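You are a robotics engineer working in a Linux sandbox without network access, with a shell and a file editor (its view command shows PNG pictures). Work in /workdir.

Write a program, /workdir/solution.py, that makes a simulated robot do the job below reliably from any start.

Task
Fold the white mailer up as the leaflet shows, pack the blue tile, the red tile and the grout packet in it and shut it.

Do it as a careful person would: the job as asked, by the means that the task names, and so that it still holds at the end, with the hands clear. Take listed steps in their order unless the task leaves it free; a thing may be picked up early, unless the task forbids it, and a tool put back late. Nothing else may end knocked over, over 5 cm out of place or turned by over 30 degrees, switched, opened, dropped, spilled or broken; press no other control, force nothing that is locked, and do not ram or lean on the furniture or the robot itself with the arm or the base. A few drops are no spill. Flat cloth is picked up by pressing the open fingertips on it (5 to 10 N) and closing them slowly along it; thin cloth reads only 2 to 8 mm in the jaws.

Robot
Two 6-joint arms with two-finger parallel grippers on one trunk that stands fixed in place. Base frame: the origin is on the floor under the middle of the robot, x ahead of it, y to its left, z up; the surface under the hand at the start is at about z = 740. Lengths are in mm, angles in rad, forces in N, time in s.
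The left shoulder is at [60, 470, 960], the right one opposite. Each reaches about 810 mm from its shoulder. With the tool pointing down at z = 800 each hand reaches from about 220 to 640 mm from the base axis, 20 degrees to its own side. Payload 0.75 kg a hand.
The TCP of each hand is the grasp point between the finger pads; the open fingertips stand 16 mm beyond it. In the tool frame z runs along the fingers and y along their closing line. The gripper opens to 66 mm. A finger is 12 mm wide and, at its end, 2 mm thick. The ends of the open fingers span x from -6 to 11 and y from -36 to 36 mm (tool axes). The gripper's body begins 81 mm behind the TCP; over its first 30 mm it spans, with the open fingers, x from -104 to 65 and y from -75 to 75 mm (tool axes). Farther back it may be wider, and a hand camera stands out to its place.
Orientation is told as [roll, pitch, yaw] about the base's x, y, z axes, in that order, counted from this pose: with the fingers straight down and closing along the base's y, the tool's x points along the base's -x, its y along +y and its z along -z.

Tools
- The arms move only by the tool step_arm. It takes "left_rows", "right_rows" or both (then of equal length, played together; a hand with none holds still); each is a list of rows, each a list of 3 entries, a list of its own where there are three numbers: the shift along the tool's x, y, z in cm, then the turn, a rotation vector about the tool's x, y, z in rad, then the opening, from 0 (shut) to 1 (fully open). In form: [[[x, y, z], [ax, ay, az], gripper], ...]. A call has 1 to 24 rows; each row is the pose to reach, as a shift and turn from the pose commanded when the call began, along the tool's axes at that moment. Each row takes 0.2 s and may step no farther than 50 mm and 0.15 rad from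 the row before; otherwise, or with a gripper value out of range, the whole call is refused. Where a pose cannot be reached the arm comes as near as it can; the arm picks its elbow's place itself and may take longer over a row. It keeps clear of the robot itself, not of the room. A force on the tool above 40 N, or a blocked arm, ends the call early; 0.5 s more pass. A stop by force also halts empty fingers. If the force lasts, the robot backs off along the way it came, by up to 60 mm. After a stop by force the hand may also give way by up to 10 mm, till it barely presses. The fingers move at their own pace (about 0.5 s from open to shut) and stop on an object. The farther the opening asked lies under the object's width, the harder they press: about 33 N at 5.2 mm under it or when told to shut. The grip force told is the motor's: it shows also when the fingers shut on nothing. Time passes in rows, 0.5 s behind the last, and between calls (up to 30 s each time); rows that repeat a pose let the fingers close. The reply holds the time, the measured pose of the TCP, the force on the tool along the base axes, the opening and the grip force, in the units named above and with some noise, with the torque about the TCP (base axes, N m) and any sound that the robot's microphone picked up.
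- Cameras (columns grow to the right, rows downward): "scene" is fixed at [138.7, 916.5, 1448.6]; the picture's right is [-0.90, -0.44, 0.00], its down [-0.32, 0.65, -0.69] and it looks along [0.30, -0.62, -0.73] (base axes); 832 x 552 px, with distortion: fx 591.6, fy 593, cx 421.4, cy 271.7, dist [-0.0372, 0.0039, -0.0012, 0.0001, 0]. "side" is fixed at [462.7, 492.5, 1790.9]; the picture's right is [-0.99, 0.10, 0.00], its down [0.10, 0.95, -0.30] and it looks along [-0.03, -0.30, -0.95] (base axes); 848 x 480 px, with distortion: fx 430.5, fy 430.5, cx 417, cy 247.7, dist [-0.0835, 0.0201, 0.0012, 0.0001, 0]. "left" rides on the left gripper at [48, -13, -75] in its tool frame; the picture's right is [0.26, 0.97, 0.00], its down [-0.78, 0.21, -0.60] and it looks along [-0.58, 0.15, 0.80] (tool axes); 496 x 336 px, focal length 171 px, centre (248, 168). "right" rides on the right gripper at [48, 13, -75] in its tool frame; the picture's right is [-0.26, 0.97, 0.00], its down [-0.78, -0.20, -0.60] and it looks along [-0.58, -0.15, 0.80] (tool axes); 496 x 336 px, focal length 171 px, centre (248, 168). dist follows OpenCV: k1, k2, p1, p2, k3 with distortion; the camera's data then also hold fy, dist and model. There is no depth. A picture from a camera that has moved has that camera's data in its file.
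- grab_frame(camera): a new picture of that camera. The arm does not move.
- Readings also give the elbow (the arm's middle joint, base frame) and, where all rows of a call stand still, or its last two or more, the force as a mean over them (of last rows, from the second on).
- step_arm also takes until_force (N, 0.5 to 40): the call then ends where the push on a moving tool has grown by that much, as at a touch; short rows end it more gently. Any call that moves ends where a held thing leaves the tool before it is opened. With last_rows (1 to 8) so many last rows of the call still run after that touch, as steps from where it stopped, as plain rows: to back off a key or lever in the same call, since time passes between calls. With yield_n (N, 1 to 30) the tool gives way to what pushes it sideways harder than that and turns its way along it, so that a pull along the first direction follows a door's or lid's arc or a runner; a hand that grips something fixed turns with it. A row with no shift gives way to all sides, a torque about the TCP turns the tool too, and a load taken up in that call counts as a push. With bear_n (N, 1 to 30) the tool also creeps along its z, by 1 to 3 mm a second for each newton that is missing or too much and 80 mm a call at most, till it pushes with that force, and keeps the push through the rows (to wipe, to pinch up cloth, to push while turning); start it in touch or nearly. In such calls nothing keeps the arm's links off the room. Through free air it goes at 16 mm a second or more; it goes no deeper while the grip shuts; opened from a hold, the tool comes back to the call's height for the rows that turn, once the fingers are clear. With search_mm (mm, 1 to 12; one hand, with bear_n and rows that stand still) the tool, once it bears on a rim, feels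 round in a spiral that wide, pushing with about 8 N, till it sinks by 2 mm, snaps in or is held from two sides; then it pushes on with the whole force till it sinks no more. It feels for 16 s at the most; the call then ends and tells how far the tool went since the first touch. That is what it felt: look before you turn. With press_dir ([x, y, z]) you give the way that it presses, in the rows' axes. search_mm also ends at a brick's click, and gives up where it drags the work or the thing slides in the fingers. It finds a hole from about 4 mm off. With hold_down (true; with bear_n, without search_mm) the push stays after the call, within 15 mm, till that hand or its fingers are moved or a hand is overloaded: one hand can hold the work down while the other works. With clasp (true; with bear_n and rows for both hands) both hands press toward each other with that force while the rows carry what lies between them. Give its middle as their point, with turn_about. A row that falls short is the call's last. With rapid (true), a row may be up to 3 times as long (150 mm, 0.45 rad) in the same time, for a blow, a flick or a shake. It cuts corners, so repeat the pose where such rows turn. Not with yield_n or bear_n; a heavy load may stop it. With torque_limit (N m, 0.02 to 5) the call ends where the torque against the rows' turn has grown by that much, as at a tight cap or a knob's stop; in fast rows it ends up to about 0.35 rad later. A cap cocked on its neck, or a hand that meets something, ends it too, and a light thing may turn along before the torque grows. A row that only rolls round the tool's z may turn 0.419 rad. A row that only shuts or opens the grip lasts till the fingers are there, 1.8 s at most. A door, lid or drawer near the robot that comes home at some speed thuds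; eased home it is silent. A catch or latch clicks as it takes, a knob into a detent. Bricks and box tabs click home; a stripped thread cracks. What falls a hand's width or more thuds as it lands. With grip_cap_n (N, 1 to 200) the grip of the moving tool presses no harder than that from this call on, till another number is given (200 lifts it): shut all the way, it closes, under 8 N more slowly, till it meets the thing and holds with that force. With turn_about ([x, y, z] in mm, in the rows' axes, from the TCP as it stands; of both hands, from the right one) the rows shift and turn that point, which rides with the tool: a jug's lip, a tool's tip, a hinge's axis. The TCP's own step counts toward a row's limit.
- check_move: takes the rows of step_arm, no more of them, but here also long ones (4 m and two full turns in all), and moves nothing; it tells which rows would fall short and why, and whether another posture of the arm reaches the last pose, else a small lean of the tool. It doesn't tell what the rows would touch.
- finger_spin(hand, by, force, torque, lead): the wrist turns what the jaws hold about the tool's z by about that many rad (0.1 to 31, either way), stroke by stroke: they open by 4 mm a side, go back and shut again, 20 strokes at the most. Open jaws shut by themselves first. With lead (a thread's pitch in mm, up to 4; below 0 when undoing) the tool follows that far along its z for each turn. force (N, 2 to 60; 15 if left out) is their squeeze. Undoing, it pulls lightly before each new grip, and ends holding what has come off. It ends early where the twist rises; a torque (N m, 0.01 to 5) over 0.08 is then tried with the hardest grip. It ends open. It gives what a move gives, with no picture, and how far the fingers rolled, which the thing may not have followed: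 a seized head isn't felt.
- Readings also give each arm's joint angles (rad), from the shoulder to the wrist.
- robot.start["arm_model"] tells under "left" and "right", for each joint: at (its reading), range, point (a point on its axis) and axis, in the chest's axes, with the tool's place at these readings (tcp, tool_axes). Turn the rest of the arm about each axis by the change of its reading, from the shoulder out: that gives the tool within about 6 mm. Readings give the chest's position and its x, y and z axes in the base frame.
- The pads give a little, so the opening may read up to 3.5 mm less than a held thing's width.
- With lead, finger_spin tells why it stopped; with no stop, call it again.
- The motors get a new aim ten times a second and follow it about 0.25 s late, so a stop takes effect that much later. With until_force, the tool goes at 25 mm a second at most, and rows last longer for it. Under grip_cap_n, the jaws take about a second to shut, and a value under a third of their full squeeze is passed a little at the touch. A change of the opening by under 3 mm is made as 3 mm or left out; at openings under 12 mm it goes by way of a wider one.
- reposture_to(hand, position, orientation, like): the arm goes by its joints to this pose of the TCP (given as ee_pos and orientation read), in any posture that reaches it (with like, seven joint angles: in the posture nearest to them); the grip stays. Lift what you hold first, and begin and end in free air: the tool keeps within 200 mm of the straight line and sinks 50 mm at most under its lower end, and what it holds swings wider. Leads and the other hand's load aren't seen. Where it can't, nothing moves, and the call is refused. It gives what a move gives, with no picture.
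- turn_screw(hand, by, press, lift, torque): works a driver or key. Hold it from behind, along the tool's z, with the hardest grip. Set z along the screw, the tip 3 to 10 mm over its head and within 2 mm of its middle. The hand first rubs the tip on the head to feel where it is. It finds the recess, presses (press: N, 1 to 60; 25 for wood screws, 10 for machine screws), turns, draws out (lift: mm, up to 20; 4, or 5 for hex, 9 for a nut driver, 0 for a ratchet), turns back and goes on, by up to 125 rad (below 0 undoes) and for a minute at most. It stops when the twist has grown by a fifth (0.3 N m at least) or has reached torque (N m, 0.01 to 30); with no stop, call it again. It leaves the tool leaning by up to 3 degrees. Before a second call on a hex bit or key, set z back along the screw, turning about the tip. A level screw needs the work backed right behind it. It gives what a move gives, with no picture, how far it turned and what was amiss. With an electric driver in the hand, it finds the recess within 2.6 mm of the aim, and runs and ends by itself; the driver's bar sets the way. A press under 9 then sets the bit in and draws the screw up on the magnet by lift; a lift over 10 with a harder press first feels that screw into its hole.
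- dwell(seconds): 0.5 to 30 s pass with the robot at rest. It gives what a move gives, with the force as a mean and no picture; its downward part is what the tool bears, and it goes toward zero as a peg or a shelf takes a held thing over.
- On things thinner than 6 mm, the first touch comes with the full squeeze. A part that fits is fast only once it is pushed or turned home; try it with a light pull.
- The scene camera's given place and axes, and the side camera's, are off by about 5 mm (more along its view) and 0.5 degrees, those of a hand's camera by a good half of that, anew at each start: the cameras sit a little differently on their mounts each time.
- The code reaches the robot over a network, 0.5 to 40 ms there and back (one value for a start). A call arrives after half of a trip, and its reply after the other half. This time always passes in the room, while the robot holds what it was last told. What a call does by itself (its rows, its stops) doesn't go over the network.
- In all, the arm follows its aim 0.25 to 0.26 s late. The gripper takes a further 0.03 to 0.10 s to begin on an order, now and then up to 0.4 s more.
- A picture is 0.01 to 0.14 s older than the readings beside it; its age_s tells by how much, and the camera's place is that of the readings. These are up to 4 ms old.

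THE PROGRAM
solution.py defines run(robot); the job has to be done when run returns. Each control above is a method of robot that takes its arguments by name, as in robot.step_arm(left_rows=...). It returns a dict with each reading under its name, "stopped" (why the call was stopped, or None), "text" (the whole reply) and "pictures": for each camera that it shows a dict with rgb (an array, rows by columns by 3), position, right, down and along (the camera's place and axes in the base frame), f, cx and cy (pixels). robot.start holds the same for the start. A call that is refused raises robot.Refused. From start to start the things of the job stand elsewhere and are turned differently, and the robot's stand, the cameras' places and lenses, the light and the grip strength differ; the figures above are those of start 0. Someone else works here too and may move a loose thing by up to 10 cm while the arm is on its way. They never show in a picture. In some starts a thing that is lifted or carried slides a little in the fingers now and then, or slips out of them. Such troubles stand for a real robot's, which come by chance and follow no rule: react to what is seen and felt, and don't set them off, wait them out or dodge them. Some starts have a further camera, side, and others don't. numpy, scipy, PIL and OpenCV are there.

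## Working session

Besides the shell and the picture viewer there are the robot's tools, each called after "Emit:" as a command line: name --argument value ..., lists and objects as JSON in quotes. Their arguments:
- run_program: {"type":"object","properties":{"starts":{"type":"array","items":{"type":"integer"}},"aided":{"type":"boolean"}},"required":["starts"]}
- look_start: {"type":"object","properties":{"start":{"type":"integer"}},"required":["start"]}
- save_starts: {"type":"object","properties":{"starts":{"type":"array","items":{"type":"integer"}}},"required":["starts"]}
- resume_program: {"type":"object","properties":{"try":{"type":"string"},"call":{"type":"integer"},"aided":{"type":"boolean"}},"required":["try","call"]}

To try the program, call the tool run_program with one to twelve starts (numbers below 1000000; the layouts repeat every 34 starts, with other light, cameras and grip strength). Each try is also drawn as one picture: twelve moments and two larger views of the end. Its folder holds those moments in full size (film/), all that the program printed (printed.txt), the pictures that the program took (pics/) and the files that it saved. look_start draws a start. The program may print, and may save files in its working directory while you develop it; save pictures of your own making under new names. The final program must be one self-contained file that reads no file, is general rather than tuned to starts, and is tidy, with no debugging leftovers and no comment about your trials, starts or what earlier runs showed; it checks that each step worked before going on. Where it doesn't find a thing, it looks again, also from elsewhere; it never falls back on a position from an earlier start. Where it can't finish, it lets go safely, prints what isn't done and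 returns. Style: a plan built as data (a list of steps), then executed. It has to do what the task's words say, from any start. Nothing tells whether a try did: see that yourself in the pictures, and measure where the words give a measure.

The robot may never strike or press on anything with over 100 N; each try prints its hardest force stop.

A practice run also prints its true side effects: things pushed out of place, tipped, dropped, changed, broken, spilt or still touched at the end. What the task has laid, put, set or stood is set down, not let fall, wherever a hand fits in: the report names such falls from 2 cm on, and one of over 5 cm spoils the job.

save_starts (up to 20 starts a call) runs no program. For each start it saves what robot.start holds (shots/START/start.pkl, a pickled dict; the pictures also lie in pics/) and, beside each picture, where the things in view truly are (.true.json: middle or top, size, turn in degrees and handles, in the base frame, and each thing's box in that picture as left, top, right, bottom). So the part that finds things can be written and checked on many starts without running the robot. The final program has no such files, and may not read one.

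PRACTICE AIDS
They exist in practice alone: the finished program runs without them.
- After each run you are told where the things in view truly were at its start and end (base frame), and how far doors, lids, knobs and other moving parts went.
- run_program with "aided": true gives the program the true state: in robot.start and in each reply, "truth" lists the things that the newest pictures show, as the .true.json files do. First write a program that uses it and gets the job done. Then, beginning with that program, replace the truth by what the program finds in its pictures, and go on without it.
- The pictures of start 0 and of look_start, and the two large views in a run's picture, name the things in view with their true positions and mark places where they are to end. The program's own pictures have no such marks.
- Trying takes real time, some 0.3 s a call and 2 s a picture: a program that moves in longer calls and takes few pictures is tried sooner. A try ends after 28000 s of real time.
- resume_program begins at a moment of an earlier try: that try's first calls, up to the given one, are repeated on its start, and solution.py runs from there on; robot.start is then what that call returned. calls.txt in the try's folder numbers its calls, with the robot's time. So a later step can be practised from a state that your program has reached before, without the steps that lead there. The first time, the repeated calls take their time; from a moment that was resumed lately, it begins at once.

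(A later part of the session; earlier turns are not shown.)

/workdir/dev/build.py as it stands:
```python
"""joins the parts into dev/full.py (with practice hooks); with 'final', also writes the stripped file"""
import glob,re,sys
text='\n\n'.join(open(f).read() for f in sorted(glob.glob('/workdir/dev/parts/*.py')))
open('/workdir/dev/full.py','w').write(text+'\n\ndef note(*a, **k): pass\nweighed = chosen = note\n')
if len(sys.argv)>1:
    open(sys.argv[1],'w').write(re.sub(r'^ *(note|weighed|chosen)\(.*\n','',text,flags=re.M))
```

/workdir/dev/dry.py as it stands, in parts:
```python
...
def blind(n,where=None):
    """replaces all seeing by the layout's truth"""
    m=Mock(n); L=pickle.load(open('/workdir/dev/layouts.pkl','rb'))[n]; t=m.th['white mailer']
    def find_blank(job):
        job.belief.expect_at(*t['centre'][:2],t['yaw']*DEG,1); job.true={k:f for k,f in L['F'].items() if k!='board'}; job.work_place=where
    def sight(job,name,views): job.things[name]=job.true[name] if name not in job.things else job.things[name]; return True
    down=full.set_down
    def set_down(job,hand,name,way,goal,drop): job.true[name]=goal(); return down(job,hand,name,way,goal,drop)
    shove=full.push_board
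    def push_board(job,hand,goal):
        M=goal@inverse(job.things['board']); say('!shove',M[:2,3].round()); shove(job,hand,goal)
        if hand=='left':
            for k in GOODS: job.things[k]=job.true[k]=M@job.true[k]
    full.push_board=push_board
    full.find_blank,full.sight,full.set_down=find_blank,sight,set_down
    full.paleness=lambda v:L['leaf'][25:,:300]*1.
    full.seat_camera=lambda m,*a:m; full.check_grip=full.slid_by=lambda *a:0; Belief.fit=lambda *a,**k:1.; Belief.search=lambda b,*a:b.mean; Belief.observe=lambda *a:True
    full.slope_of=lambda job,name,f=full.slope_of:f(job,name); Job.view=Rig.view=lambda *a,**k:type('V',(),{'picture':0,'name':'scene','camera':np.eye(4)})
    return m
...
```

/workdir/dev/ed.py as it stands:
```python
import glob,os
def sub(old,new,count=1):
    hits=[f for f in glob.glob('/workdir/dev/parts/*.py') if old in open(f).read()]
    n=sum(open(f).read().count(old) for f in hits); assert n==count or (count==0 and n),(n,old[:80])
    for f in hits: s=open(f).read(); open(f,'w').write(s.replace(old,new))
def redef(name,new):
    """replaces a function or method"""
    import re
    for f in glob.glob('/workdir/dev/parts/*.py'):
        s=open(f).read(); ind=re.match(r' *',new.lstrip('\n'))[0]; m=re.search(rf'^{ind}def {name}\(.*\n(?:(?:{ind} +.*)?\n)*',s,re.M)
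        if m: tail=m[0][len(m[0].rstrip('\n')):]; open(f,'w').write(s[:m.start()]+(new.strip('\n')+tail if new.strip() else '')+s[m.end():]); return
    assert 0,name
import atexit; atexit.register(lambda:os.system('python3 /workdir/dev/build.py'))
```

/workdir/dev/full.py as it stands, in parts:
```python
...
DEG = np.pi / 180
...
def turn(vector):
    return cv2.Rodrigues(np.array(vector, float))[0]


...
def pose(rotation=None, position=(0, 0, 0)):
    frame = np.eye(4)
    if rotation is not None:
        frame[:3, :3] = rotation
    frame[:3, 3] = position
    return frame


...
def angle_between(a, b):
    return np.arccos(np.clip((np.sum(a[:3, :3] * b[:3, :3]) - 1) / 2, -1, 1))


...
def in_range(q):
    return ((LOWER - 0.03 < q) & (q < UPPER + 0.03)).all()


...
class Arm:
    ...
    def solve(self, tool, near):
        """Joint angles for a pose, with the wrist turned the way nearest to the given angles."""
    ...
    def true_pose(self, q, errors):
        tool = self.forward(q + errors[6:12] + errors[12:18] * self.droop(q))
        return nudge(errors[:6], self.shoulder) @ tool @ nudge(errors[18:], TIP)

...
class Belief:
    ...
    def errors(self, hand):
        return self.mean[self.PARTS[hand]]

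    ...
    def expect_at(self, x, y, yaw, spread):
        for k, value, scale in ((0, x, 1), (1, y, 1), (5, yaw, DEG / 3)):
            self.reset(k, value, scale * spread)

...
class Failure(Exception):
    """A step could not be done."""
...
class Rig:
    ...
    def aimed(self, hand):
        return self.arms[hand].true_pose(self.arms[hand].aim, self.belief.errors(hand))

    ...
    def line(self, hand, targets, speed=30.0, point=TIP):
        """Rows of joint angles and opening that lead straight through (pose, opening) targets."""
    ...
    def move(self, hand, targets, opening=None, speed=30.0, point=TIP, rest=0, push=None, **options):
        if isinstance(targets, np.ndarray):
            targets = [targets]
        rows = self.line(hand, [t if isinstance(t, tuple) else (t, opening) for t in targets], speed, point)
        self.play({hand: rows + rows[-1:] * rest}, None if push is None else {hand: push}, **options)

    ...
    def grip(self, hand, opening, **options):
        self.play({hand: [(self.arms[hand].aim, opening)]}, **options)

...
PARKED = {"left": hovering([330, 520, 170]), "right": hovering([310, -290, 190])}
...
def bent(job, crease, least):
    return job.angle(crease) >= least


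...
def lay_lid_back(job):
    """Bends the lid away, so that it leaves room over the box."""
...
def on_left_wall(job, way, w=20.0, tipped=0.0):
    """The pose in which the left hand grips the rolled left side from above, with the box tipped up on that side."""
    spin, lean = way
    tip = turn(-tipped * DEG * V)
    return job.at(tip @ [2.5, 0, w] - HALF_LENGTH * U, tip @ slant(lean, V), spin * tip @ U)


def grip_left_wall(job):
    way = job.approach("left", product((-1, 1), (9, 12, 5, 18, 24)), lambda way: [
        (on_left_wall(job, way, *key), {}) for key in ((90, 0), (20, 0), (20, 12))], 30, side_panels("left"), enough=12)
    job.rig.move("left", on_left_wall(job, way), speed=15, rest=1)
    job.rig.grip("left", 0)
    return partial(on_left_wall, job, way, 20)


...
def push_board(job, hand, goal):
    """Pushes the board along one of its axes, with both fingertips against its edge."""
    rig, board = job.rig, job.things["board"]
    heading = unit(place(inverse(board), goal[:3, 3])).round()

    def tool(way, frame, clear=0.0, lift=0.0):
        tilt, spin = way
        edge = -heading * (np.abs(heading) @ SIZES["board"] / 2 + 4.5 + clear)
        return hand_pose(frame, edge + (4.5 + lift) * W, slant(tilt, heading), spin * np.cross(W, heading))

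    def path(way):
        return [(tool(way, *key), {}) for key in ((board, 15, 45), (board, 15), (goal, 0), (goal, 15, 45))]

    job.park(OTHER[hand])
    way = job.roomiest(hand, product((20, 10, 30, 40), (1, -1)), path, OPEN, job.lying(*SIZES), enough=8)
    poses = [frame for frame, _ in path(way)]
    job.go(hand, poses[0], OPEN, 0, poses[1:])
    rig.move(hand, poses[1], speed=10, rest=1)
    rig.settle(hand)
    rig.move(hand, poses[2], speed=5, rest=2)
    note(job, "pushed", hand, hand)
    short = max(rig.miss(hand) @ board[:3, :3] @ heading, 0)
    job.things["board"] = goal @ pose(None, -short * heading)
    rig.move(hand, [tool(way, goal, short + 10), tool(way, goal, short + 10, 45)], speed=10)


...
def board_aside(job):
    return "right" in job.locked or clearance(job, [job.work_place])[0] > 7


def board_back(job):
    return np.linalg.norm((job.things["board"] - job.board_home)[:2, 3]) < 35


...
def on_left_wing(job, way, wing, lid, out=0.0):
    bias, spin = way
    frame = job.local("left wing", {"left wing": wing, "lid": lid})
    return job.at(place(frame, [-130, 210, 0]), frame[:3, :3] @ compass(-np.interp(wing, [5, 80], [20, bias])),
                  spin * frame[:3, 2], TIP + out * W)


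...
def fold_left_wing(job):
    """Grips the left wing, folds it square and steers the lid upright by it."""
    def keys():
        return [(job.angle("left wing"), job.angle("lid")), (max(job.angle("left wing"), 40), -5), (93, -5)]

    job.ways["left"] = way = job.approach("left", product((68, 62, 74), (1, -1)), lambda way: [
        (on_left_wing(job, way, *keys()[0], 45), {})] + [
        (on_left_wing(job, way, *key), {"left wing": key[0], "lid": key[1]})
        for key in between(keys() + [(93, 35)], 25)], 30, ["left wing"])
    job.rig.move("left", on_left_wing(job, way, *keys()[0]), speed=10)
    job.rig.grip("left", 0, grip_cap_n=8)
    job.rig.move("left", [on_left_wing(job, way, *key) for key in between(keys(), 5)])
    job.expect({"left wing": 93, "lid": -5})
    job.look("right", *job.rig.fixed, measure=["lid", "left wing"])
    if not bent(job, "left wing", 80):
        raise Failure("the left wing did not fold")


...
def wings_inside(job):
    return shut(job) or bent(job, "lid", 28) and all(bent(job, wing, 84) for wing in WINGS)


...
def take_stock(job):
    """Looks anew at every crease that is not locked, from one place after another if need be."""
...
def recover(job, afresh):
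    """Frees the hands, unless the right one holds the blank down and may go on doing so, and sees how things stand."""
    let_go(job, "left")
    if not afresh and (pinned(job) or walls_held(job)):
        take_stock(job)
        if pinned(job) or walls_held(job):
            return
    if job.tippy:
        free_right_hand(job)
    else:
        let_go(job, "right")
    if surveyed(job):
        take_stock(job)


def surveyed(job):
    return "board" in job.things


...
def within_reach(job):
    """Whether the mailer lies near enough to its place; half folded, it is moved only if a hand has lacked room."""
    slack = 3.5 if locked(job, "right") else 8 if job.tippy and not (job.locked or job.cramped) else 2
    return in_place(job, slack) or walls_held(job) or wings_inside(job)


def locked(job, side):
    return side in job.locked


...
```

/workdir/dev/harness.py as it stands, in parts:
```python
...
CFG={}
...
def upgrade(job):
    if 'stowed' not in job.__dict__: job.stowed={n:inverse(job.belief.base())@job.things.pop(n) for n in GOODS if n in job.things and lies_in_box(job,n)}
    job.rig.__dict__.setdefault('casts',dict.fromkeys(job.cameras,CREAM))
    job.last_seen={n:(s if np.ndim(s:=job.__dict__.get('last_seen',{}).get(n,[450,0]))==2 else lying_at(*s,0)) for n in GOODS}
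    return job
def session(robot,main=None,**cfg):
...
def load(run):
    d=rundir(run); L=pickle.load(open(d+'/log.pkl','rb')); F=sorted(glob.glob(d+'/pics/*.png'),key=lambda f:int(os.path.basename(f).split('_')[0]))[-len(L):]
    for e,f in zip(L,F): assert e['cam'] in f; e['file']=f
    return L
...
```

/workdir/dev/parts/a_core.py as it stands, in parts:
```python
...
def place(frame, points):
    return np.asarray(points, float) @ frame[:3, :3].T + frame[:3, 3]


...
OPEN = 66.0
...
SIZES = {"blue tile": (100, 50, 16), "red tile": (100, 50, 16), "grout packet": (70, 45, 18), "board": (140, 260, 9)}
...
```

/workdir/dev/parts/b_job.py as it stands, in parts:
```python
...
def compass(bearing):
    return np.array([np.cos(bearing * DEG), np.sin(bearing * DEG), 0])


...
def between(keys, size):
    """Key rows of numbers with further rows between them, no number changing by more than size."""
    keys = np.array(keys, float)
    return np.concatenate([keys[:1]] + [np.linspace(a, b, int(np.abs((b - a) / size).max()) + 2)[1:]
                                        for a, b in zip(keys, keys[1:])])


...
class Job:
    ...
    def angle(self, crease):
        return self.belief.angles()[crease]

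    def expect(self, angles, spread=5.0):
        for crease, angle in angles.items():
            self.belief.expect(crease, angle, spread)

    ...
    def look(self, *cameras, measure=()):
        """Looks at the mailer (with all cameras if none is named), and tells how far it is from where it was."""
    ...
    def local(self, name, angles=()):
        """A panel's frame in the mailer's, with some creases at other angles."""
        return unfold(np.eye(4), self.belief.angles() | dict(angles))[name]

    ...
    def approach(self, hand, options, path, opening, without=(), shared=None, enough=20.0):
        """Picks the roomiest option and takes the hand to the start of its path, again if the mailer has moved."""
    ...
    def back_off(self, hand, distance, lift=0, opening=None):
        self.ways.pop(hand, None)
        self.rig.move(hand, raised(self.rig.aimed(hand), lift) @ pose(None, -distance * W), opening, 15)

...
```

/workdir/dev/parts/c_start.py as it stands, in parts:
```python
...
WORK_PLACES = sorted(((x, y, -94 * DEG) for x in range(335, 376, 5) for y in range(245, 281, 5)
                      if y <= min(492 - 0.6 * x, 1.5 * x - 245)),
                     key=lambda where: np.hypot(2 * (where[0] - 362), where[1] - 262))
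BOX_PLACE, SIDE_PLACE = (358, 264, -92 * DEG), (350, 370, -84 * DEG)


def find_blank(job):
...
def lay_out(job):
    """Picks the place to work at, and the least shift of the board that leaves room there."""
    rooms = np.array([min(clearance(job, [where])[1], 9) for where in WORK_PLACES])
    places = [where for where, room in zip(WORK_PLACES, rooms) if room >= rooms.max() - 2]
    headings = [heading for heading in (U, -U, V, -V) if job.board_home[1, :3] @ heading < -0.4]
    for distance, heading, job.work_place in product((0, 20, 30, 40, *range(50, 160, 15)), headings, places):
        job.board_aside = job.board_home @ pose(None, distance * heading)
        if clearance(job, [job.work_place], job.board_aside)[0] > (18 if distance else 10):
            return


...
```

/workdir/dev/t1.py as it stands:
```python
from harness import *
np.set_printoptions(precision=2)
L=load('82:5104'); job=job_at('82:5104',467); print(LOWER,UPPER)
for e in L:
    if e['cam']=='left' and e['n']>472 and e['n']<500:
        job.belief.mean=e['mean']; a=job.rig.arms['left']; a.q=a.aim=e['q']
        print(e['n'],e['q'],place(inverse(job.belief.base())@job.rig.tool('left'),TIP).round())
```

```bash
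cd /workdir/dev; sed -n 216,243p parts/a_core.py
```

```text
    def joints_for(self, tool, errors, near):
        q = self.solve(inverse(nudge(errors[:6], self.shoulder)) @ tool @ inverse(nudge(errors[18:], TIP)), near)
        return q - errors[6:12] - errors[12:18] * self.droop(q)

    def follow(self, tool, errors, last):
        """Rows of joint angles on to a nearby pose; a nearly straight wrist leans off rather than spin the forearm."""
        q = self.joints_for(tool, errors, last)
        spin = q[3] - last[3] if min(abs(q[4]), abs(q[4] + errors[10])) > STRAIGHT else 0.0
        if 0 < abs(spin) < 0.15:
            return [q]
        start, rows, weights = self.true_pose(last, errors), [last], np.array([1, 1, 1, 10, 10, 10])
        for share in np.linspace(0, 1, int(abs(spin) / 0.15) + 2)[1:]:
            goal, q = blend(start, tool, share, TIP), np.r_[rows[-1][:3], last[3] + share * spin, rows[-1][4:]]
            for _ in range(3):
                here = self.true_pose(q, errors)
                miss = np.r_[place(goal, TIP) - place(here, TIP), turn_of(goal[:3, :3] @ here[:3, :3].T)]
                q += np.linalg.lstsq(self.jacobian(q) * np.outer(weights, [1, 1, 1, 0, 1, 1]), miss * weights, None)[0]
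            rows.append(q)
        return rows[1:]


# ---------------------------------------------------------------- pictures


def camera_pose(picture):
    u, _, v = np.linalg.svd(np.c_[picture["right"], picture["down"], picture["along"]])
    return pose(u @ v, picture["position"])
```

```bash
cd /workdir/dev; cat > e1.py <<'E'
from ed import *
sub('''        if 0 < abs(spin) < 0.15:
            return [q]
''','''        if abs(q[4]) < 0.5 and not in_range(q):
            spin = 0.0
        if 0 < abs(spin) < 0.15:
            return [q]
''')
sub('''    slack = 3.5 if locked(job, "right") else 8 if job.tippy and not (job.locked or job.cramped) else 2
''','''    awkward = job.tippy and not job.locked or bent(job, "left wing", 20)
    slack = 8 if awkward and not job.cramped else 3.5 if locked(job, "right") else 2
''')
sub('''    spin, lean = way
    tip = turn(-tipped * DEG * V)
    return job.at(tip @ [2.5, 0, w]''','''    v, spin, lean = way
    tip = turn(-tipped * DEG * V)
    return job.at(tip @ [2.5, v, w]''')
sub('''    way = job.approach("left", product((-1, 1), (9, 12, 5, 18, 24)), lambda way: [''','''    way = job.approach("left", product((0, -40), (-1, 1), (9, 12, 5, 18, 24)), lambda way: [''')
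E
PYTHONPATH=. python3 e1.py
cat >> t1.py <<'E'
rig=job.rig; T=rig.aimed('left')@pose(None,-70*W); rows=rig.line('left',[(T,None)],15)
for q,_ in rows: print(q,in_range(q),round(angle_between(T,a.true_pose(q,job.belief.errors('left')))/DEG,1))
E
python3 t1.py | tail -12
export N=12; for c in False True; do DO="job.expect({'lid':9,'tuck':52,'right wing':52,'left wing':54}); job.belief.expect_at(372,273,-87*DEG,1); job.ways={}; job.cramped=$c; ij=(len(PLAN)-7,0)
for h,a in job.rig.arms.items(): a.q=a.aim=a.solve(PARKED[h],np.array([0,0,1.5,0,1.5,0])); a.command=PARKED[h]" python3 redo.py 82:3062 550; done
```

```text
[-3.05 -1.81  0.04 -3.05 -1.83 -3.05] [3.05 1.22 3.11 3.05 2.2  3.05]
473 [-0.46 -0.02  2.48  0.49  0.37 -0.87] [-93.   0.  90.]
477 [-0.08  0.16  2.68  2.53  0.15 -2.7 ] [-92.  -0.  20.]
484 [-0.07  0.16  2.68  2.56  0.15 -2.73] [-95.   0.  21.]
492 [-0.07  0.16  2.68  2.52  0.15 -2.69] [-95.  -2.  21.]
[-0.06  0.08  2.71  2.52  0.11 -2.67] True 1.2
[-0.04  0.    2.74  2.52  0.06 -2.66] True 2.5
[-0.02 -0.08  2.76  2.52  0.01 -2.64] True 4.0
[ 0.   -0.16  2.78  2.52 -0.05 -2.62] True 5.5
[ 0.03 -0.25  2.79  2.52 -0.12 -2.6 ] True 7.1
0 chose 0 None
0 PRINT Could not fold the wings in: the left hand has no room to work @roomiest:1208 < approach:1215 < fold_left_wing:2331 
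550 fold_tuck
Could not fold the wings in: the left hand has no room to work
0 chose 0 None
0 PRINT Could not set the packed box straight: the left hand has no room to work @roomiest:1208 < approach:1215 < grip_left_wall:1857 < slide_mailer:2065 
550 fold_tuck
Could not set the packed box straight: the left hand has no room to work
```

```bash
cd /workdir/dev; cat > /tmp/do.sh <<'E'
# do.sh lid wings tuck x y yaw cramped
DO="job.expect({'lid':$1,'tuck':$3,'right wing':$2,'left wing':$2}); job.belief.expect_at($4,$5,$6*DEG,1); job.ways={}; job.cramped=$7; ij=([s.purpose for s in PLAN].index('pack the grout packet'),0)
for h,a in job.rig.arms.items(): a.q=a.aim=a.solve(PARKED[h],np.array([0,0,1.5,0,1.5,0])); a.command=PARKED[h]" python3 redo.py 82:3062 550
E
export N=8; W=-30 bash /tmp/do.sh 9 53 52 372 273 -87 False | cut -c1-180; echo; W=-30 STOP=fold_left bash /tmp/do.sh 9 53 52 358 264 -92 False| cut -c1-180;  echo; bash /tmp/do.sh -40 53 52 372 273 -87 True| cut -c1-180; grep -A12 "injected after lower" ../runs/082_start3061/log.txt | cut -c1-150
```

```text
0 chose 0 None
0 PRINT Could not fold the wings in: the left hand has no room to work @roomiest:1208 < approach:1215 < fold_left_wing:2331 
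550 fold_tuck
(68, 1) no posture 2.24 [-1.4 -1.9 -0.9 -0.1  0.2  1.1  2. ] [0.4 0.3 0.5 0.5 0.7 0.4 0.9] [-1.3 -0.8 -1.9 -3.2 -3.8 -4.9 -6.1]
(68, -1) 6 [44 28 28  7 -8 -8 -8] (-53, -74, 166, [-17, -31, -59]) q5 [0.4 0.3 0.4 0.5 0.7 0.4 0.9]
(62, 1) no posture 2.32 [-1.6 -2.1 -1.1 -0.1  0.3  1.4  2. ] [0.5 0.4 0.4 0.4 0.6 0.5 1. ] [-1.  -0.6 -1.6 -3.2 -4.  -5.2 -6.2]
(62, -1) no posture 2.3 [1.5 1.  2.  3.1 3.5 4.6 5.2] [-0.5 -0.5 -0.5 -0.5 -0.7 -0.5 -1.1] [-1.  -0.6 -1.6 -3.2 -4.  -5.2 -6.2]
(74, 1) no posture 2.17 [-1.1 -1.6 -0.7 -0.1  0.1  0.7  1.9] [0.4 0.3 0.5 0.7 0.8 0.4 0.7] [-1.6 -1.1 -2.1 -3.2 -3.7 -4.5 -5.9]
(74, -1) 10 [ 40  24  24   1 -11 -11 -11] (-53, -74, 166, [-9, -31, -61]) q5 [0.4 0.2 0.5 0.7 0.8 0.4 0.7]
Could not fold the wings in: the left hand has no room to work

0 chose 0 None
0 PRINT Could not fold the wings in: the left hand has no room to work @roomiest:1208 < approach:1215 < fold_left_wing:2331 
550 fold_tuck
(68, 1) no posture 2.26 [-1.3 -1.8 -0.9 -0.1  0.2  1.1  2.1] [0.5 0.4 0.5 0.5 0.7 0.4 0.8] [-1.3 -0.8 -1.8 -3.1 -3.8 -4.8 -6.1]
(68, -1) 4 [44 28 28  7 -8 -8 -8] (-53, -74, 166, [-17, -31, -59]) q5 [0.5 0.4 0.5 0.5 0.7 0.4 0.8]
(62, 1) no posture 2.34 [-1.5 -2.  -1.1 -0.1  0.3  1.5  2.1] [0.5 0.5 0.5 0.4 0.6 0.4 1. ] [-1.  -0.6 -1.6 -3.  -3.9 -5.2 -6.3]
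(62, -1) no posture 2.32 [-1.5 -2.  -1.1 -0.1  0.3  1.5  2.1] [0.5 0.5 0.5 0.4 0.6 0.4 1. ] [ 2.1  2.5  1.5  0.1 -0.8 -2.1 -3.1]
(74, 1) no posture 2.18 [-1.1 -1.6 -0.8 -0.1  0.1  0.7  2. ] [0.4 0.3 0.5 0.7 0.8 0.4 0.7] [-1.5 -1.1 -2.  -3.1 -3.7 -4.4 -5.9]
(74, -1) 10 [ 40  24  24   1 -11 -11 -11] (-53, -33, 206, [-9, -31, -61]) q5 [0.4 0.3 0.5 0.7 0.8 0.4 0.7]
Could not fold the wings in: the left hand has no room to work

0 chose 10 (0, 1, 18)
7 MARK slide_mailer t=872 real 1
7 chose 0 None
7 PRINT Could not fold the wings in: the left hand has no room to work @roomiest:1208 < approach:1215 < fold_left_wing:2331 
550 fold_tuck
Could not fold the wings in: the left hand has no room to work
528 PRINT Could not fold the wings in: injected after lower_wings @ | 
538 look lrsi 1180/1363 L:5 T:-1 rw:51 lw:56  | L=5 lw=54 rw=51
540 look l 255/298   | 
546 look rsi 682/817 L:-9 lw:92  | L=-10 lw=92 x=356
546 MARK fold_left_wing t=872 real 1063
548 look r 124/147  lbe~94/90 | 
552 part R [110  44 149] miss [ 0.3 -0.3  0.6] g 1.1 F [14 -4  2] | rw=55
554 folded R [ 75  30 152] miss [-2.1 -1.9  0.5] g 30.1 F [21 -6  3] | rw=93
557 look rsi 497/582 rw:95  | 
557 MARK fold_right_wing t=886 real 1097
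559 lowered R [ 77 -23 102] miss [-3.4 -0.7  5.4] g 30.1 F [15 -3  4] | L=35 rw=90 yaw=-90
563 look rsi 575/665 L:35 rw:89 lbe~94/90 | rw=87
563 MARK lower_wings t=892 real 1119
```

```bash
cd /workdir/dev; grep -n "wing" parts/a_core.py | cut -c1-220; sed -n '/wing/{n;p}' parts/a_core.py | cut -c1-200; cat > e1.py <<'E'
from ed import *
sub('''    bias, spin = way
    frame = job.local("left wing", {"left wing": wing, "lid": lid})
    return job.at(place(frame, [-130, 210, 0])''','''    v, bias, spin = way
    frame = job.local("left wing", {"left wing": wing, "lid": lid})
    return job.at(place(frame, [-130, v, 0])''')
sub('product((68, 62, 74), (1, -1))','product((210, 190), (68, 62, 74, 65), (1, -1))')
E
PYTHONPATH=. python3 e1.py;  export N=8; W=-30 bash /tmp/do.sh 9 53 52 358 264 -92 False| grep -v "no posture" | cut -c1-180 | head -40
```

```text
383:    wing = [(87.5, 131.5), (96, 131.8), (107, 135.5), (116, 141.5), (126, 150.5), (138, 166.5), (147.6, 182),
388:                                      ("inner", side + " rim", inner), ("wing", "lid", wing),
            (147.6, 223), (87.5, 244.3)]
                                      ("front ear", "front", mirrored(ear, 1, -1)), ("back ear", "back", ear)):
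0 chose 0 None
0 PRINT Could not fold the wings in: the left hand has no room to work @roomiest:1208 < approach:1215 < fold_left_wing:2331 
550 fold_tuck
(210, 68, -1) 4 [44 28 28  7 -8 -8 -8] (-53, -74, 166, [-17, -31, -59]) q5 [0.5 0.4 0.5 0.5 0.7 0.4 0.8]
(210, 74, -1) 10 [ 40  24  24   1 -11 -11 -11] (-53, -33, 206, [-9, -31, -61]) q5 [0.4 0.3 0.5 0.7 0.8 0.4 0.7]
(190, 74, -1) 6 [44 34 34  5 -3 -3 -3] (-60, -62, 166, [-22, -25, -70]) q5 [0.4 0.3 0.5 0.6 0.7 0.3 0.7]
Could not fold the wings in: the left hand has no room to work
```

```bash
cd /workdir/dev; cat > e1.py <<'E'
from ed import *
sub('''    v, bias, spin = way
    frame = job.local("left wing", {"left wing": wing, "lid": lid})
    return job.at(place(frame, [-130, v, 0])''','''    bias, spin = way
    frame = job.local("left wing", {"left wing": wing, "lid": lid})
    return job.at(place(frame, [-130, 210, 0])''')
sub('product((210, 190), (68, 62, 74, 65), (1, -1))','product((68, 62, 74, 80), (1, -1))')
sub('''    v, spin, lean = way
    tip = turn(-tipped * DEG * V)
    return job.at(tip @ [2.5, v, w]''','''    spin, lean = way
    tip = turn(-tipped * DEG * V)
    return job.at(tip @ [2.5, 0, w]''')
sub('product((0, -40), (-1, 1), (9, 12, 5, 18, 24))','product((-1, 1), (9, 12, 5, 18, 24))')
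redef('fold_tuck','''def grip_tuck(job, *goals):
    """The right hand grips the tuck from the side; gives its poses on through some angles of the tuck and the lid."""
    def keys(size):
        return between([(job.angle("tuck"), job.angle("lid")), *goals], size)

    def tool(way, tuck, lid, out=0.0):
        bias, spin = way
        frame = job.local("tuck", {"tuck": tuck, "lid": lid})
        return job.at(place(frame, [69, TUCK_HINGE + 35, 0]), frame[:3, :3] @ compass(180 + bias),
                      spin * frame[:3, 2], TIP + out * W)

    way = job.approach("right", product((0, -12, 12), (1, -1)), lambda way: [(tool(way, *keys(25)[0], 40), {})] + [
        (tool(way, *key), {"tuck": key[0], "lid": key[1]}) for key in keys(25)], 28, ["tuck", "right wing"], 2)
    job.rig.move("right", tool(way, *keys(6)[0]), speed=10)
    job.rig.grip("right", 0, grip_cap_n=15)
    return [tool(way, *key) for key in keys(6)]


def fold_tuck(job):
    """The right hand takes the tuck, relieves the left hand and folds the tuck square."""
    fold = grip_tuck(job, (max(job.angle("tuck"), 20), 42), (90, 42))
    if "left" in job.ways:
        job.rig.grip("left", 24, grip_cap_n=200)
        job.back_off("left", 85)
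    job.rig.move("right", fold)
    job.expect({"tuck": 90, "lid": 42, "left wing": 88})
    job.look(measure=["lid", "tuck", *WINGS])
    if not (wings_inside(job) and bent(job, "tuck", 70)):
        raise Failure("the tuck did not fold")


def open_lid(job):
    """After a vain try at shutting the box, bends the tuck and the lid back as far as the hands need room."""
    if bent(job, "tuck", 20):
        job.rig.move("right", grip_tuck(job, (-18, job.angle("lid")), (0, job.angle("lid"))))
        job.rig.grip("right", 24, grip_cap_n=200)
        job.back_off("right", 70)
        job.expect({"tuck": 0})
        job.look(measure=["lid", "tuck"])
    if bent(job, "lid", -25) and not within_reach(job):
        lay_lid_back(job)
''')
sub('''    if surveyed(job):
        take_stock(job)
''','''    if surveyed(job):
        take_stock(job)
    if locked(job, "right") and not wings_inside(job):
        with suppress(Failure):
            open_lid(job)
''')
E
PYTHONPATH=. python3 e1.py; sed -i 's/^for h,a in job.rig/full.PLAN[ij[0]].moves.append((open_lid,))\nfor h,a in job.rig/' /tmp/do.sh; export N=22; bash /tmp/do.sh 9 53 52 372 273 -87 False| cut -c1-120 | tr '\n' ';'; echo; bash /tmp/do.sh 9 53 52 372 273 -87 True| cut -c1-120 | tr '\n' ';'
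```

```text
0 chose 18 (0, -1);6 MARK open_lid t=873 real 0;6 chose 10 (74, -1);10 MARK fold_left_wing t=884 real 1;10 chose 16 (62, 20, 1);16 MARK fold_right_wing t=897 real 1;18 MARK lower_wings t=903 real 1;18 chose 22 (0, 1);25 MARK fold_tuck t=920 real 1;25 chose 11 (1, 0);36 MARK tuck_in t=941 real 2;36 chose 24 270;42 MARK press_lid t=959 real 2;47 END F=88 B=91 L=90 T=90 ro=90 rr=89 ri=90 rw=88 rfe=85 rbe=85 lo=89 lr=89 li=91 lw=88 lfe=90 lbe=94 ;550 fold_tuck;
0 chose 18 (0, -1);6 chose 8 (0, 55);11 MARK open_lid t=890 real 1;12 chose 10 (1, 18);18 MARK slide_mailer t=903 real 1;18 chose 9 (80, -1);23 MARK fold_left_wing t=917 real 2;23 chose 12 (55, 20, 1);28 MARK fold_right_wing t=928 real 2;30 MARK lower_wings t=934 real 2;30 chose 23 (0, -1);38 MARK fold_tuck t=954 real 2;38 chose 11 (1, 0);49 MARK tuck_in t=974 real 2;49 chose 24 270;55 MARK press_lid t=992 real 2;58 END F=88 B=91 L=90 T=90 ro=90 rr=89 ri=90 rw=88 rfe=85 rbe=85 lo=89 lr=89 li=91 lw=88 lfe=90 lbe=94 ;550 fold_tuck;
```

```bash
cd /workdir; grep -B24 -A14 "does not go down" runs/082_start5108/log.txt | cut -c1-150
```

```text
481 look lrsi 1016/1213 L:-42 T:-0 rw:-0 lw:1  | 
486 sight 0.95 red  368 222 742 -3 | err 10 -14 -16 yaw -1 tilt 0
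486 sight 1.35 grou 514 -102 749 -11 | err 2 1 0 yaw -1 tilt 0
486 MARK pack red tile t=769 real 909
490 sight 1.37 grou 515 -102 749 -11 | err 3 1 0 yaw -1 tilt 0
493 sight 0.96 grou 516 -101 749 -9 | err 4 2 0 yaw 1 tilt 0
495 gripped R [361 172   9] miss [-1.8  1.1  3.7] g 44.0 F [ 1 -2  3] | 
501 held 1.03 [ 0.5 -1. ] grou 352 0 785 90 | err 3 2 -4 yaw -0 tilt 0
503 down R [267   3  -1] miss [-2.   0.7  1.7] g 44.0 F [ 7 -4  3] | 
506 sight 1.05 grou 350 -2 740 90 | err 3 1 0 yaw 0 tilt 0
510 sight 1.11 grou 348 -3 740 89 | err 1 0 0 yaw -1 tilt 0
512 gripped L [267   1   2] miss [1.4 0.7 1.9] g 44.0 F [-8 -6  4] | 
520 look lsi 633/728  lbe~94/90 | 
521 held 1.14 [ 1.5 -0. ] grou 363 264 831 -2 | err 1 1 -1 yaw -0 tilt 0
523 down L [ 0  8 34] miss [  0.   -5.  -12.5] g 44.3 F [-6 -9 31] | x=358
530 look lsi 632/727  lbe~94/90 | 
531 held 1.20 [2. 1.] grou 364 265 831 -2 | err 2 1 -3 yaw -0 tilt 2
533 down L [ 2  9 33] miss [ -2.3  -5.6 -12.5] g 44.0 F [-6 -9 32] | 
541 look lsi 634/728  lbe~94/90 | 
542 held 1.20 [2. 1.] grou 363 265 831 -2 | err 1 1 -3 yaw -0 tilt 2
544 down L [ 4  6 33] miss [ -3.5  -3.5 -12.4] g 44.0 F [ -8 -10  35] | 
552 look lsi 633/734  lbe~95/90 | 
553 held 1.20 [2. 1.] grou 365 266 831 -2 | err 2 1 -4 yaw -0 tilt 2
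555 down L [ 2  8 34] miss [ -2.   -5.  -12.7] g 44.3 F [ -7 -12  33] | 
556 PRINT Could not pack the grout packet: the grout packet does not go down @set_down:2201 < carry:2209 < pack:2266 | 
  > 557 stopped in row 15 (left hand): the force on the tool changed by as much as was asked; the commanded pose now lies on the row's line, as far al
568 look lrsi 1054/1229 L:-42 T:-0 rw:0 lw:1 lbe~94/90 | 
573 sight 1.38 grou 364 260 758 -1 | err 4 -6 1 yaw 1 tilt 26
573 MARK pack grout packet t=874 real 1014
576 look l 169/181   | 
583 look rsi 512/614 L:-12 lw:94  | B=91 L=-13 lw=92
583 MARK fold_left_wing t=891 real 1039
585 look r 157/191   | 
589 part R [112  44 150] miss [-1.   0.   0.1] g 0.8 F [14 -4  2] | rw=54 x=361
591 folded R [ 76  34 152] miss [-2.4 -5.1  1. ] g 30.5 F [19 -4  2] | rw=95
594 look rsi 592/681 rw:95  | 
594 MARK fold_right_wing t=909 real 1082
596 lowered R [ 74 -26 104] miss [-0.7 -1.4  1.2] g 30.5 F [ 2 -1  3] | L=34
600 look rsi 591/683 L:35 rw:88  | rw=87
```

```bash
cd /workdir; for s in 5101 5102 5103 5105; do echo $s $(grep -E "MARK (lower_wings|fold_tuck|tuck_in|fold_left_wing)" runs/082_start$s/log.txt | cut -d' ' -f1,3); done; cat > dev/exp.py <<'E'
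from harness import *
# faults: note tags or move names, in order; '+name' only waits for that move. drops: rows with a load before it is let fall
F={5101:['tuck (108, 68)'],5102:['fold_tuck'],5103:['tuck (118, 45)'],5105:['folded']}
def run(robot):
    n=int(os.getcwd().rsplit('start')[-1])
    session(robot,fails=7,faults=F.get(n,[]))
E
cat solution.py; python3 -c "
for l in (6,0,8,25,27,28,29,21,10,9): print(l,[n for n in range(7000,7034) if n%34==l])"; cd dev; python3 dry.py "(6,10)"
```

```text
5101 524 fold_left_wing 542 lower_wings 554 fold_tuck 574 tuck_in
5102 489 fold_left_wing 506 lower_wings 518 fold_tuck 538 tuck_in
5103 522 fold_left_wing 540 lower_wings 552 fold_tuck 572 tuck_in
5105 544 fold_left_wing 561 lower_wings 573 fold_tuck 590 tuck_in
import sys, traceback
sys.path.insert(0, '/workdir/dev')
def run(robot):
    import exp
    exp.run(robot)
6 [7010]
0 [7004]
8 [7012]
25 [7029]
27 [7031]
28 [7032]
29 [7033]
21 [7025]
10 [7014]
9 [7013]
6 t=52 (0s)  File " project:252 < overhead:709 < <genexpr>:739 < colour_cast:739 < calibrate:1302 < survey:1357 < call:2616 < call:89 < work_through:2625 < run:2646 TypeError("argument of type 'int' is not iterable")
10 t=49 (0s)  File " project:252 < overhead:709 < <genexpr>:739 < colour_cast:739 < calibrate:1302 < survey:1357 < call:2616 < call:89 < work_through:2625 < run:2646 TypeError("argument of type 'int' is not iterable")
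```

```bash
cd /workdir/dev; sed -i 's/full.check_grip=full.slid_by=/full.colour_cast=full.check_grip=full.slid_by=/' dry.py; python3 dry.py "(6,10,0,8)"
```

```text
6 t=793 (19s) !shove [ 40. -30.] !shove [-40.  30.] ?~0 PRINT Could not push the board back: the right hand has no room to work @roomiest:1208 < push_board:2093 < push_board:30 < push_board_back:2122 
10 t=745 (17s) !shove [ -6. -39.] !shove [ 6. 39.]
Could not push the board back: the right hand has no room to work
0 t=801 (20s) !shove [ 21. -34.] !shove [-21.  34.]
8 t=805 (17s) !shove [ -5. -40.] !shove [ 5. 40.]
```

Emit:
resume_program --try "082_start5101" --call 554 --aided true

```text
start 5101: the program ran to its end; ended at 950 s after 36 calls; force stops 0; side effects: none; picture: runs/084_start5101/film.png
truly, at the start (base frame, mm): white mailer middle [390.0, 321.0, 741.0], turned -90.0 degrees; blue tile middle [459.0, 5.0, 757.0], turned -127.0 degrees; white mailer inside top [394.0, 321.0, 742.0], turned -90.0 degrees; red tile middle [525.0, -48.0, 757.0], turned -127.0 degrees; grout packet middle [591.0, -101.0, 758.0], turned -132.0 degrees; white mailer left outer wall middle [391.0, 451.0, 741.0], turned to -0.0 degrees (shut 90.0, open 0.0); white mailer left back ear middle [485.0, 441.0, 741.0], turned to 0.0 degrees (shut 90.0, open 0.0); white mailer left wall top middle [391.0, 487.0, 741.0], turned to 0.0 degrees (shut 90.0, open 0.0); white mailer left inner wall middle [391.0, 523.0, 741.0], turned to 0.0 degrees (shut 90.0, open 0.0); white mailer back wall middle [486.0, 320.0, 741.0], turned to -0.0 degrees (shut 90.0, open 0.0); white mailer left front ear middle [298.0, 442.0, 741.0], turned to -0.0 degrees (shut 90.0, open 0.0); white mailer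 left lid wing middle [581.0, 433.0, 741.0], turned to 0.0 degrees (shut 90.0, open 0.0); white mailer front wall middle [296.0, 321.0, 741.0], turned to 0.0 degrees (shut 90.0, open 0.0); white mailer lid middle [579.0, 320.0, 741.0], turned to 0.0 degrees (shut 90.0, open 0.0); white mailer right back ear middle [483.0, 200.0, 741.0], turned to 0.0 degrees (shut 90.0, open 0.0); white mailer right outer wall middle [390.0, 191.0, 741.0], turned to 0.0 degrees (shut 90.0, open 0.0)
truly, at the end (base frame, mm): white mailer left wall top middle [362.0, 364.0, 809.0], turned to 88.2 degrees (shut 90.0, open 0.0); white mailer left outer wall middle [362.0, 366.0, 775.0], turned to 89.6 degrees (shut 90.0, open 0.0); white mailer left lid wing middle [361.0, 358.0, 781.0], turned to 88.7 degrees (shut 90.0, open 0.0); white mailer left inner wall middle [362.0, 361.0, 776.0], turned to 91.6 degrees (shut 90.0, open 0.0); white mailer lid middle [358.0, 270.0, 807.0], turned to 91.0 degrees (shut 90.0, open 0.0); white mailer front wall middle [297.0, 273.0, 775.0], turned to 89.4 degrees (shut 90.0, open 0.0); white mailer tuck flap middle [299.0, 272.0, 774.0], turned to 88.6 degrees (shut 90.0, open 0.0); white mailer back wall middle [419.0, 268.0, 775.0], turned to 91.0 degrees (shut 90.0, open 0.0); white mailer right wall top middle [355.0, 177.0, 809.0], turned to 86.9 degrees (shut 90.0, open 0.0); white mailer right lid wing middle [355.0, 183.0, 781.0], turned to 89.1 degrees (shut 90.0, open 0.0); white mailer right outer wall middle [355.0, 174.0, 775.0], turned to 89.6 degrees (shut 90.0, open 0.0); sample board middle [525.0, -48.0, 744.0], turned -129.0 degrees
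truly, parts that move: white mailer left outer wall turns from 90 (shut) to 0 (open) degrees: -0 at the start, -0 to 103 on the way, 89.6 at the end; white mailer left back ear turns from 90 (shut) to 0 (open) degrees: 0 at the start, 0 to 144.4 on the way, 89.6 at the end; white mailer left wall top turns from 90 (shut) to 0 (open) degrees: 0 at the start, -0.9 to 103.5 on the way, 88.2 at the end; white mailer left inner wall turns from 90 (shut) to 0 (open) degrees: 0 at the start, 0 to 105.5 on the way, 91.6 at the end; white mailer back wall turns from 90 (shut) to 0 (open) degrees: -0 at the start, -0.1 to 91.8 on the way, 91 at the end; white mailer left front ear turns from 90 (shut) to 0 (open) degrees: -0 at the start, -0 to 144.5 on the way, 89.5 at the end; white mailer left lid wing turns from 90 (shut) to 0 (open) degrees: 0 at the start, 0 to 92.2 on the way, 88.7 at the end; white mailer front wall turns from 90 (shut) to 0 (open) degrees: 0 at the start, -0.4 to 91.7 on the way, 89.4 at the end
Could not tuck the flap in: injected at tuck (108, 68)
```

```bash
cd /workdir/dev; ls ../runs | tail -3; cat > t1.py <<'E'
from harness import *
import harness
S=pickle.load(open('surveys.pkl','rb'))
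class H: 
    n=0
    p=staticmethod(lambda *a:print('   ',*a))
harness.H=H; CFG['choices']=1
class Done(Exception): pass
def go(*a): raise Done
for n in (0,6,8,10,16,18,26):
    job=upgrade(S[n][2]); lay_out(job); job.go=go; job.park=lambda h:0
    print(n,job.work_place[:2],job.board_home[:2,3],job.board_aside[:2,3],np.arctan2(job.board_home[1,0],job.board_home[0,0])/DEG)
    for h,a in job.rig.arms.items(): a.q=a.aim=a.solve(PARKED[h],np.array([0,0,1.5,0,1.5,0]))
    for hand,goal in(('left',job.board_aside),('right',job.board_home)):
        if n==6 and hand=='right': os.environ['W']='-50'
        with suppress(Done,Failure): push_board(job,hand,goal)
        os.environ.pop('W',0); job.things['board']=goal
E
python3 t1.py | cut -c1-160
```

```text
082_start5107
082_start5108
084_start5101
0 (350, 275) [422.2 -68.7] [ 443.3 -102.8] -148.29682295333106
    0 chose 22 (20, 1)
    0 chose 22 (20, 1)
6 (350, 270) [540.6   2.3] [572.3 -22. ] -37.48149359536741
    0 chose 22 (20, 1)
(20, 1) no posture 0.2 [0.3 0.3 0.3 0.3] [1.8 1.7 1.7 1.7] [-1.9 -2.  -1.9 -1.9]
(20, -1) no posture 0.2 [0.3 0.3 0.3 0.3] [1.8 1.7 1.7 1.7] [1.2 1.2 1.2 1.2]
(10, 1) no posture 0.2 [0.2 0.2 0.2 0.2] [1.7 1.6 1.6 1.7] [-1.9 -1.9 -1.9 -1.9]
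(10, -1) no posture 0.2 [0.2 0.2 0.2 0.2] [1.7 1.6 1.6 1.7] [1.2 1.2 1.3 1.3]
(30, 1) no posture 0.2 [0.5 0.5 0.5 0.5] [1.8 1.8 1.7 1.8] [-2.  -2.  -1.9 -1.9]
(30, -1) no posture 0.2 [0.5 0.5 0.5 0.5] [1.8 1.8 1.7 1.8] [1.2 1.1 1.2 1.2]
(40, 1) no posture 0.2 [0.6 0.6 0.6 0.6] [1.9 1.8 1.8 1.8] [-2.  -2.  -1.9 -1.9]
(40, -1) no posture 0.2 [0.6 0.6 0.6 0.6] [1.9 1.8 1.8 1.8] [1.2 1.1 1.2 1.2]
    0 chose 0 None
8 (360, 275) [526.4   3.6] [521.1 -36. ] 172.4414904897849
    0 chose 22 (20, 1)
    0 chose 22 (20, 1)
10 (365, 270) [418.1 -28.1] [412.3 -67.6] 81.65771740465644
    0 chose 22 (20, 1)
    0 chose 22 (20, 1)
16 (360, 275) [391.4 -50. ] [ 384.  -114.6] 173.51238322058913
    0 chose 22 (20, 1)
    0 chose 22 (20, 1)
18 (350, 280) [365.2  -6.4] [ 392.6 -113. ] -165.59790625842038
    0 chose 22 (20, 1)
    0 chose 22 (20, 1)
26 (350, 280) [428.6 -46.9] [ 426.4 -111.9] -1.9422892248404238
    0 chose 22 (20, 1)
    0 chose 22 (20, 1)
```

```bash
cd /workdir/dev; cat > e1.py <<'E'
from ed import *
sub('product((20, 10, 30, 40), (1, -1)), path, OPEN','product((20, 10, 30, 40, 0, -10, -20, -30), (1, -1)), path, OPEN')
E
PYTHONPATH=. python3 e1.py; python3 t1.py | grep -A22 "^6" | grep -v "^(.0, " | cut -c1-100 | head -12; python3 dry.py "(6,)"; awk 'length>120' parts/*.py | grep -v "note(" | cut -c1-60
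```

```text
6 (350, 270) [540.6   2.3] [572.3 -22. ] -37.48149359536741
    0 chose 22 (20, 1)
(0, 1) no posture 0.2 [0. 0. 0. 0.] [1.6 1.6 1.6 1.6] [-1.9 -1.9 -1.8 -1.8]
(0, -1) no posture 0.2 [0. 0. 0. 0.] [1.6 1.6 1.6 1.6] [1.2 1.2 1.3 1.3]
(-10, 1) no posture 0.2 [-0.2 -0.2 -0.2 -0.2] [1.6 1.5 1.5 1.6] [-1.8 -1.8 -1.8 -1.8]
(-10, -1) no posture 0.2 [-0.2 -0.2 -0.2 -0.2] [1.6 1.5 1.5 1.6] [1.3 1.3 1.4 1.3]
(-20, 1) no posture 0.2 [-0.3 -0.3 -0.3 -0.3] [1.5 1.5 1.5 1.6] [-1.8 -1.8 -1.7 -1.7]
(-20, -1) no posture 0.2 [-0.3 -0.3 -0.3 -0.3] [1.5 1.5 1.5 1.6] [1.3 1.4 1.4 1.4]
(-30, 1) no posture 0.2 [-0.5 -0.5 -0.5 -0.5] [1.5 1.4 1.5 1.5] [-1.7 -1.7 -1.6 -1.7]
(-30, -1) no posture 0.2 [-0.5 -0.5 -0.5 -0.5] [1.5 1.4 1.5 1.5] [1.4 1.4 1.5 1.5]
    0 chose 0 None
8 (360, 275) [526.4   3.6] [521.1 -36. ] 172.4414904897849
Could not push the board back: the right hand has no room to work
6 t=793 (19s) !shove [ 40. -30.] !shove [-40.  30.] ?~0 PRINT Could not push the board back: the right hand has no room to work @roomiest:1208 < push_board:2093 < push_board:30 < push_board_back:2122 
    way = job.roomiest(hand, product((20, 10, 30, 40, 0, -10
```

```bash
cd /workdir/dev; cat > e1.py <<'E'
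from ed import *
sub('product((20, 10, 30, 40, 0, -10, -20, -30), (1, -1)), path, OPEN','product((20, 10, 30, 40, 0, -12), (1, -1)), path, OPEN')
sub('''    """Picks the place to work at, and the least shift of the board that leaves room there."""
''','''    """Picks the place to work at, and the least shift of the board that leaves room there and can be undone."""
    def too_far(option):
        distance, heading, _ = option
        edge = place(job.board_home, heading * (np.abs(heading) @ SIZES["board"] / 2 + distance))
        return distance > BOARD_SLACK and np.linalg.norm((edge - job.rig.arms["right"].shoulder)[:2]) > 560

''')
sub('''    for distance, heading, job.work_place in product((0, 20, 30, 40, *range(50, 160, 15)), headings, places):
''','''    options = product((0, 20, 30, 40, *range(50, 160, 15)), headings, places)
    for distance, heading, job.work_place in sorted(options, key=too_far):
''')
sub('[:2, 3]) < 35','[:2, 3]) < BOARD_SLACK')
sub('''BOX_PLACE, SIDE_PLACE = (358, 264, -92 * DEG), (350, 370, -84 * DEG)
''','''BOX_PLACE, SIDE_PLACE = (358, 264, -92 * DEG), (350, 370, -84 * DEG)
BOARD_SLACK = 38
''')
sub('min(492 - 0.6 * x, 1.5 * x - 245)','min(492 - 0.6 * x, 1.5 * x - 237)')
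E
PYTHONPATH=. python3 e1.py; grep -n "^UPPER_ARM\|FOREARM, " parts/a_core.py | head -2; python3 t1.py | grep -v "^(" | cut -c1-100;  python3 dry.py "(6,)"
```

```text
93:UPPER_ARM, ELBOW_SET, FOREARM, HAND = 305.85, 0.19595, 300.0, 199.74
0 (350, 275) [422.2 -68.7] [ 443.3 -102.8] -148.29682295333106
    0 chose 22 (20, 1)
    0 chose 22 (20, 1)
6 (345, 280) [540.6   2.3] [564.4 -16. ] -37.48149359536741
    0 chose 22 (20, 1)
    0 chose 0 None
8 (360, 275) [526.4   3.6] [521.1 -36. ] 172.4414904897849
    0 chose 22 (20, 1)
    0 chose 22 (20, 1)
10 (365, 270) [418.1 -28.1] [412.3 -67.6] 81.65771740465644
    0 chose 22 (20, 1)
    0 chose 22 (20, 1)
16 (360, 275) [391.4 -50. ] [ 384.  -114.6] 173.51238322058913
    0 chose 22 (20, 1)
    0 chose 22 (20, 1)
18 (350, 280) [365.2  -6.4] [ 392.6 -113. ] -165.59790625842038
    0 chose 22 (20, 1)
    0 chose 22 (20, 1)
26 (350, 280) [428.6 -46.9] [ 426.4 -111.9] -1.9422892248404238
    0 chose 22 (20, 1)
    0 chose 22 (20, 1)
Could not push the board aside: the left hand has no room to work
6 t=61 (1s) !shove [-39. -52.] ?~0 PRINT Could not push the board aside: the left hand has no room to work @roomiest:1208 < push_board:2100 < push_board:30 < push_board_aside:2124 
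```

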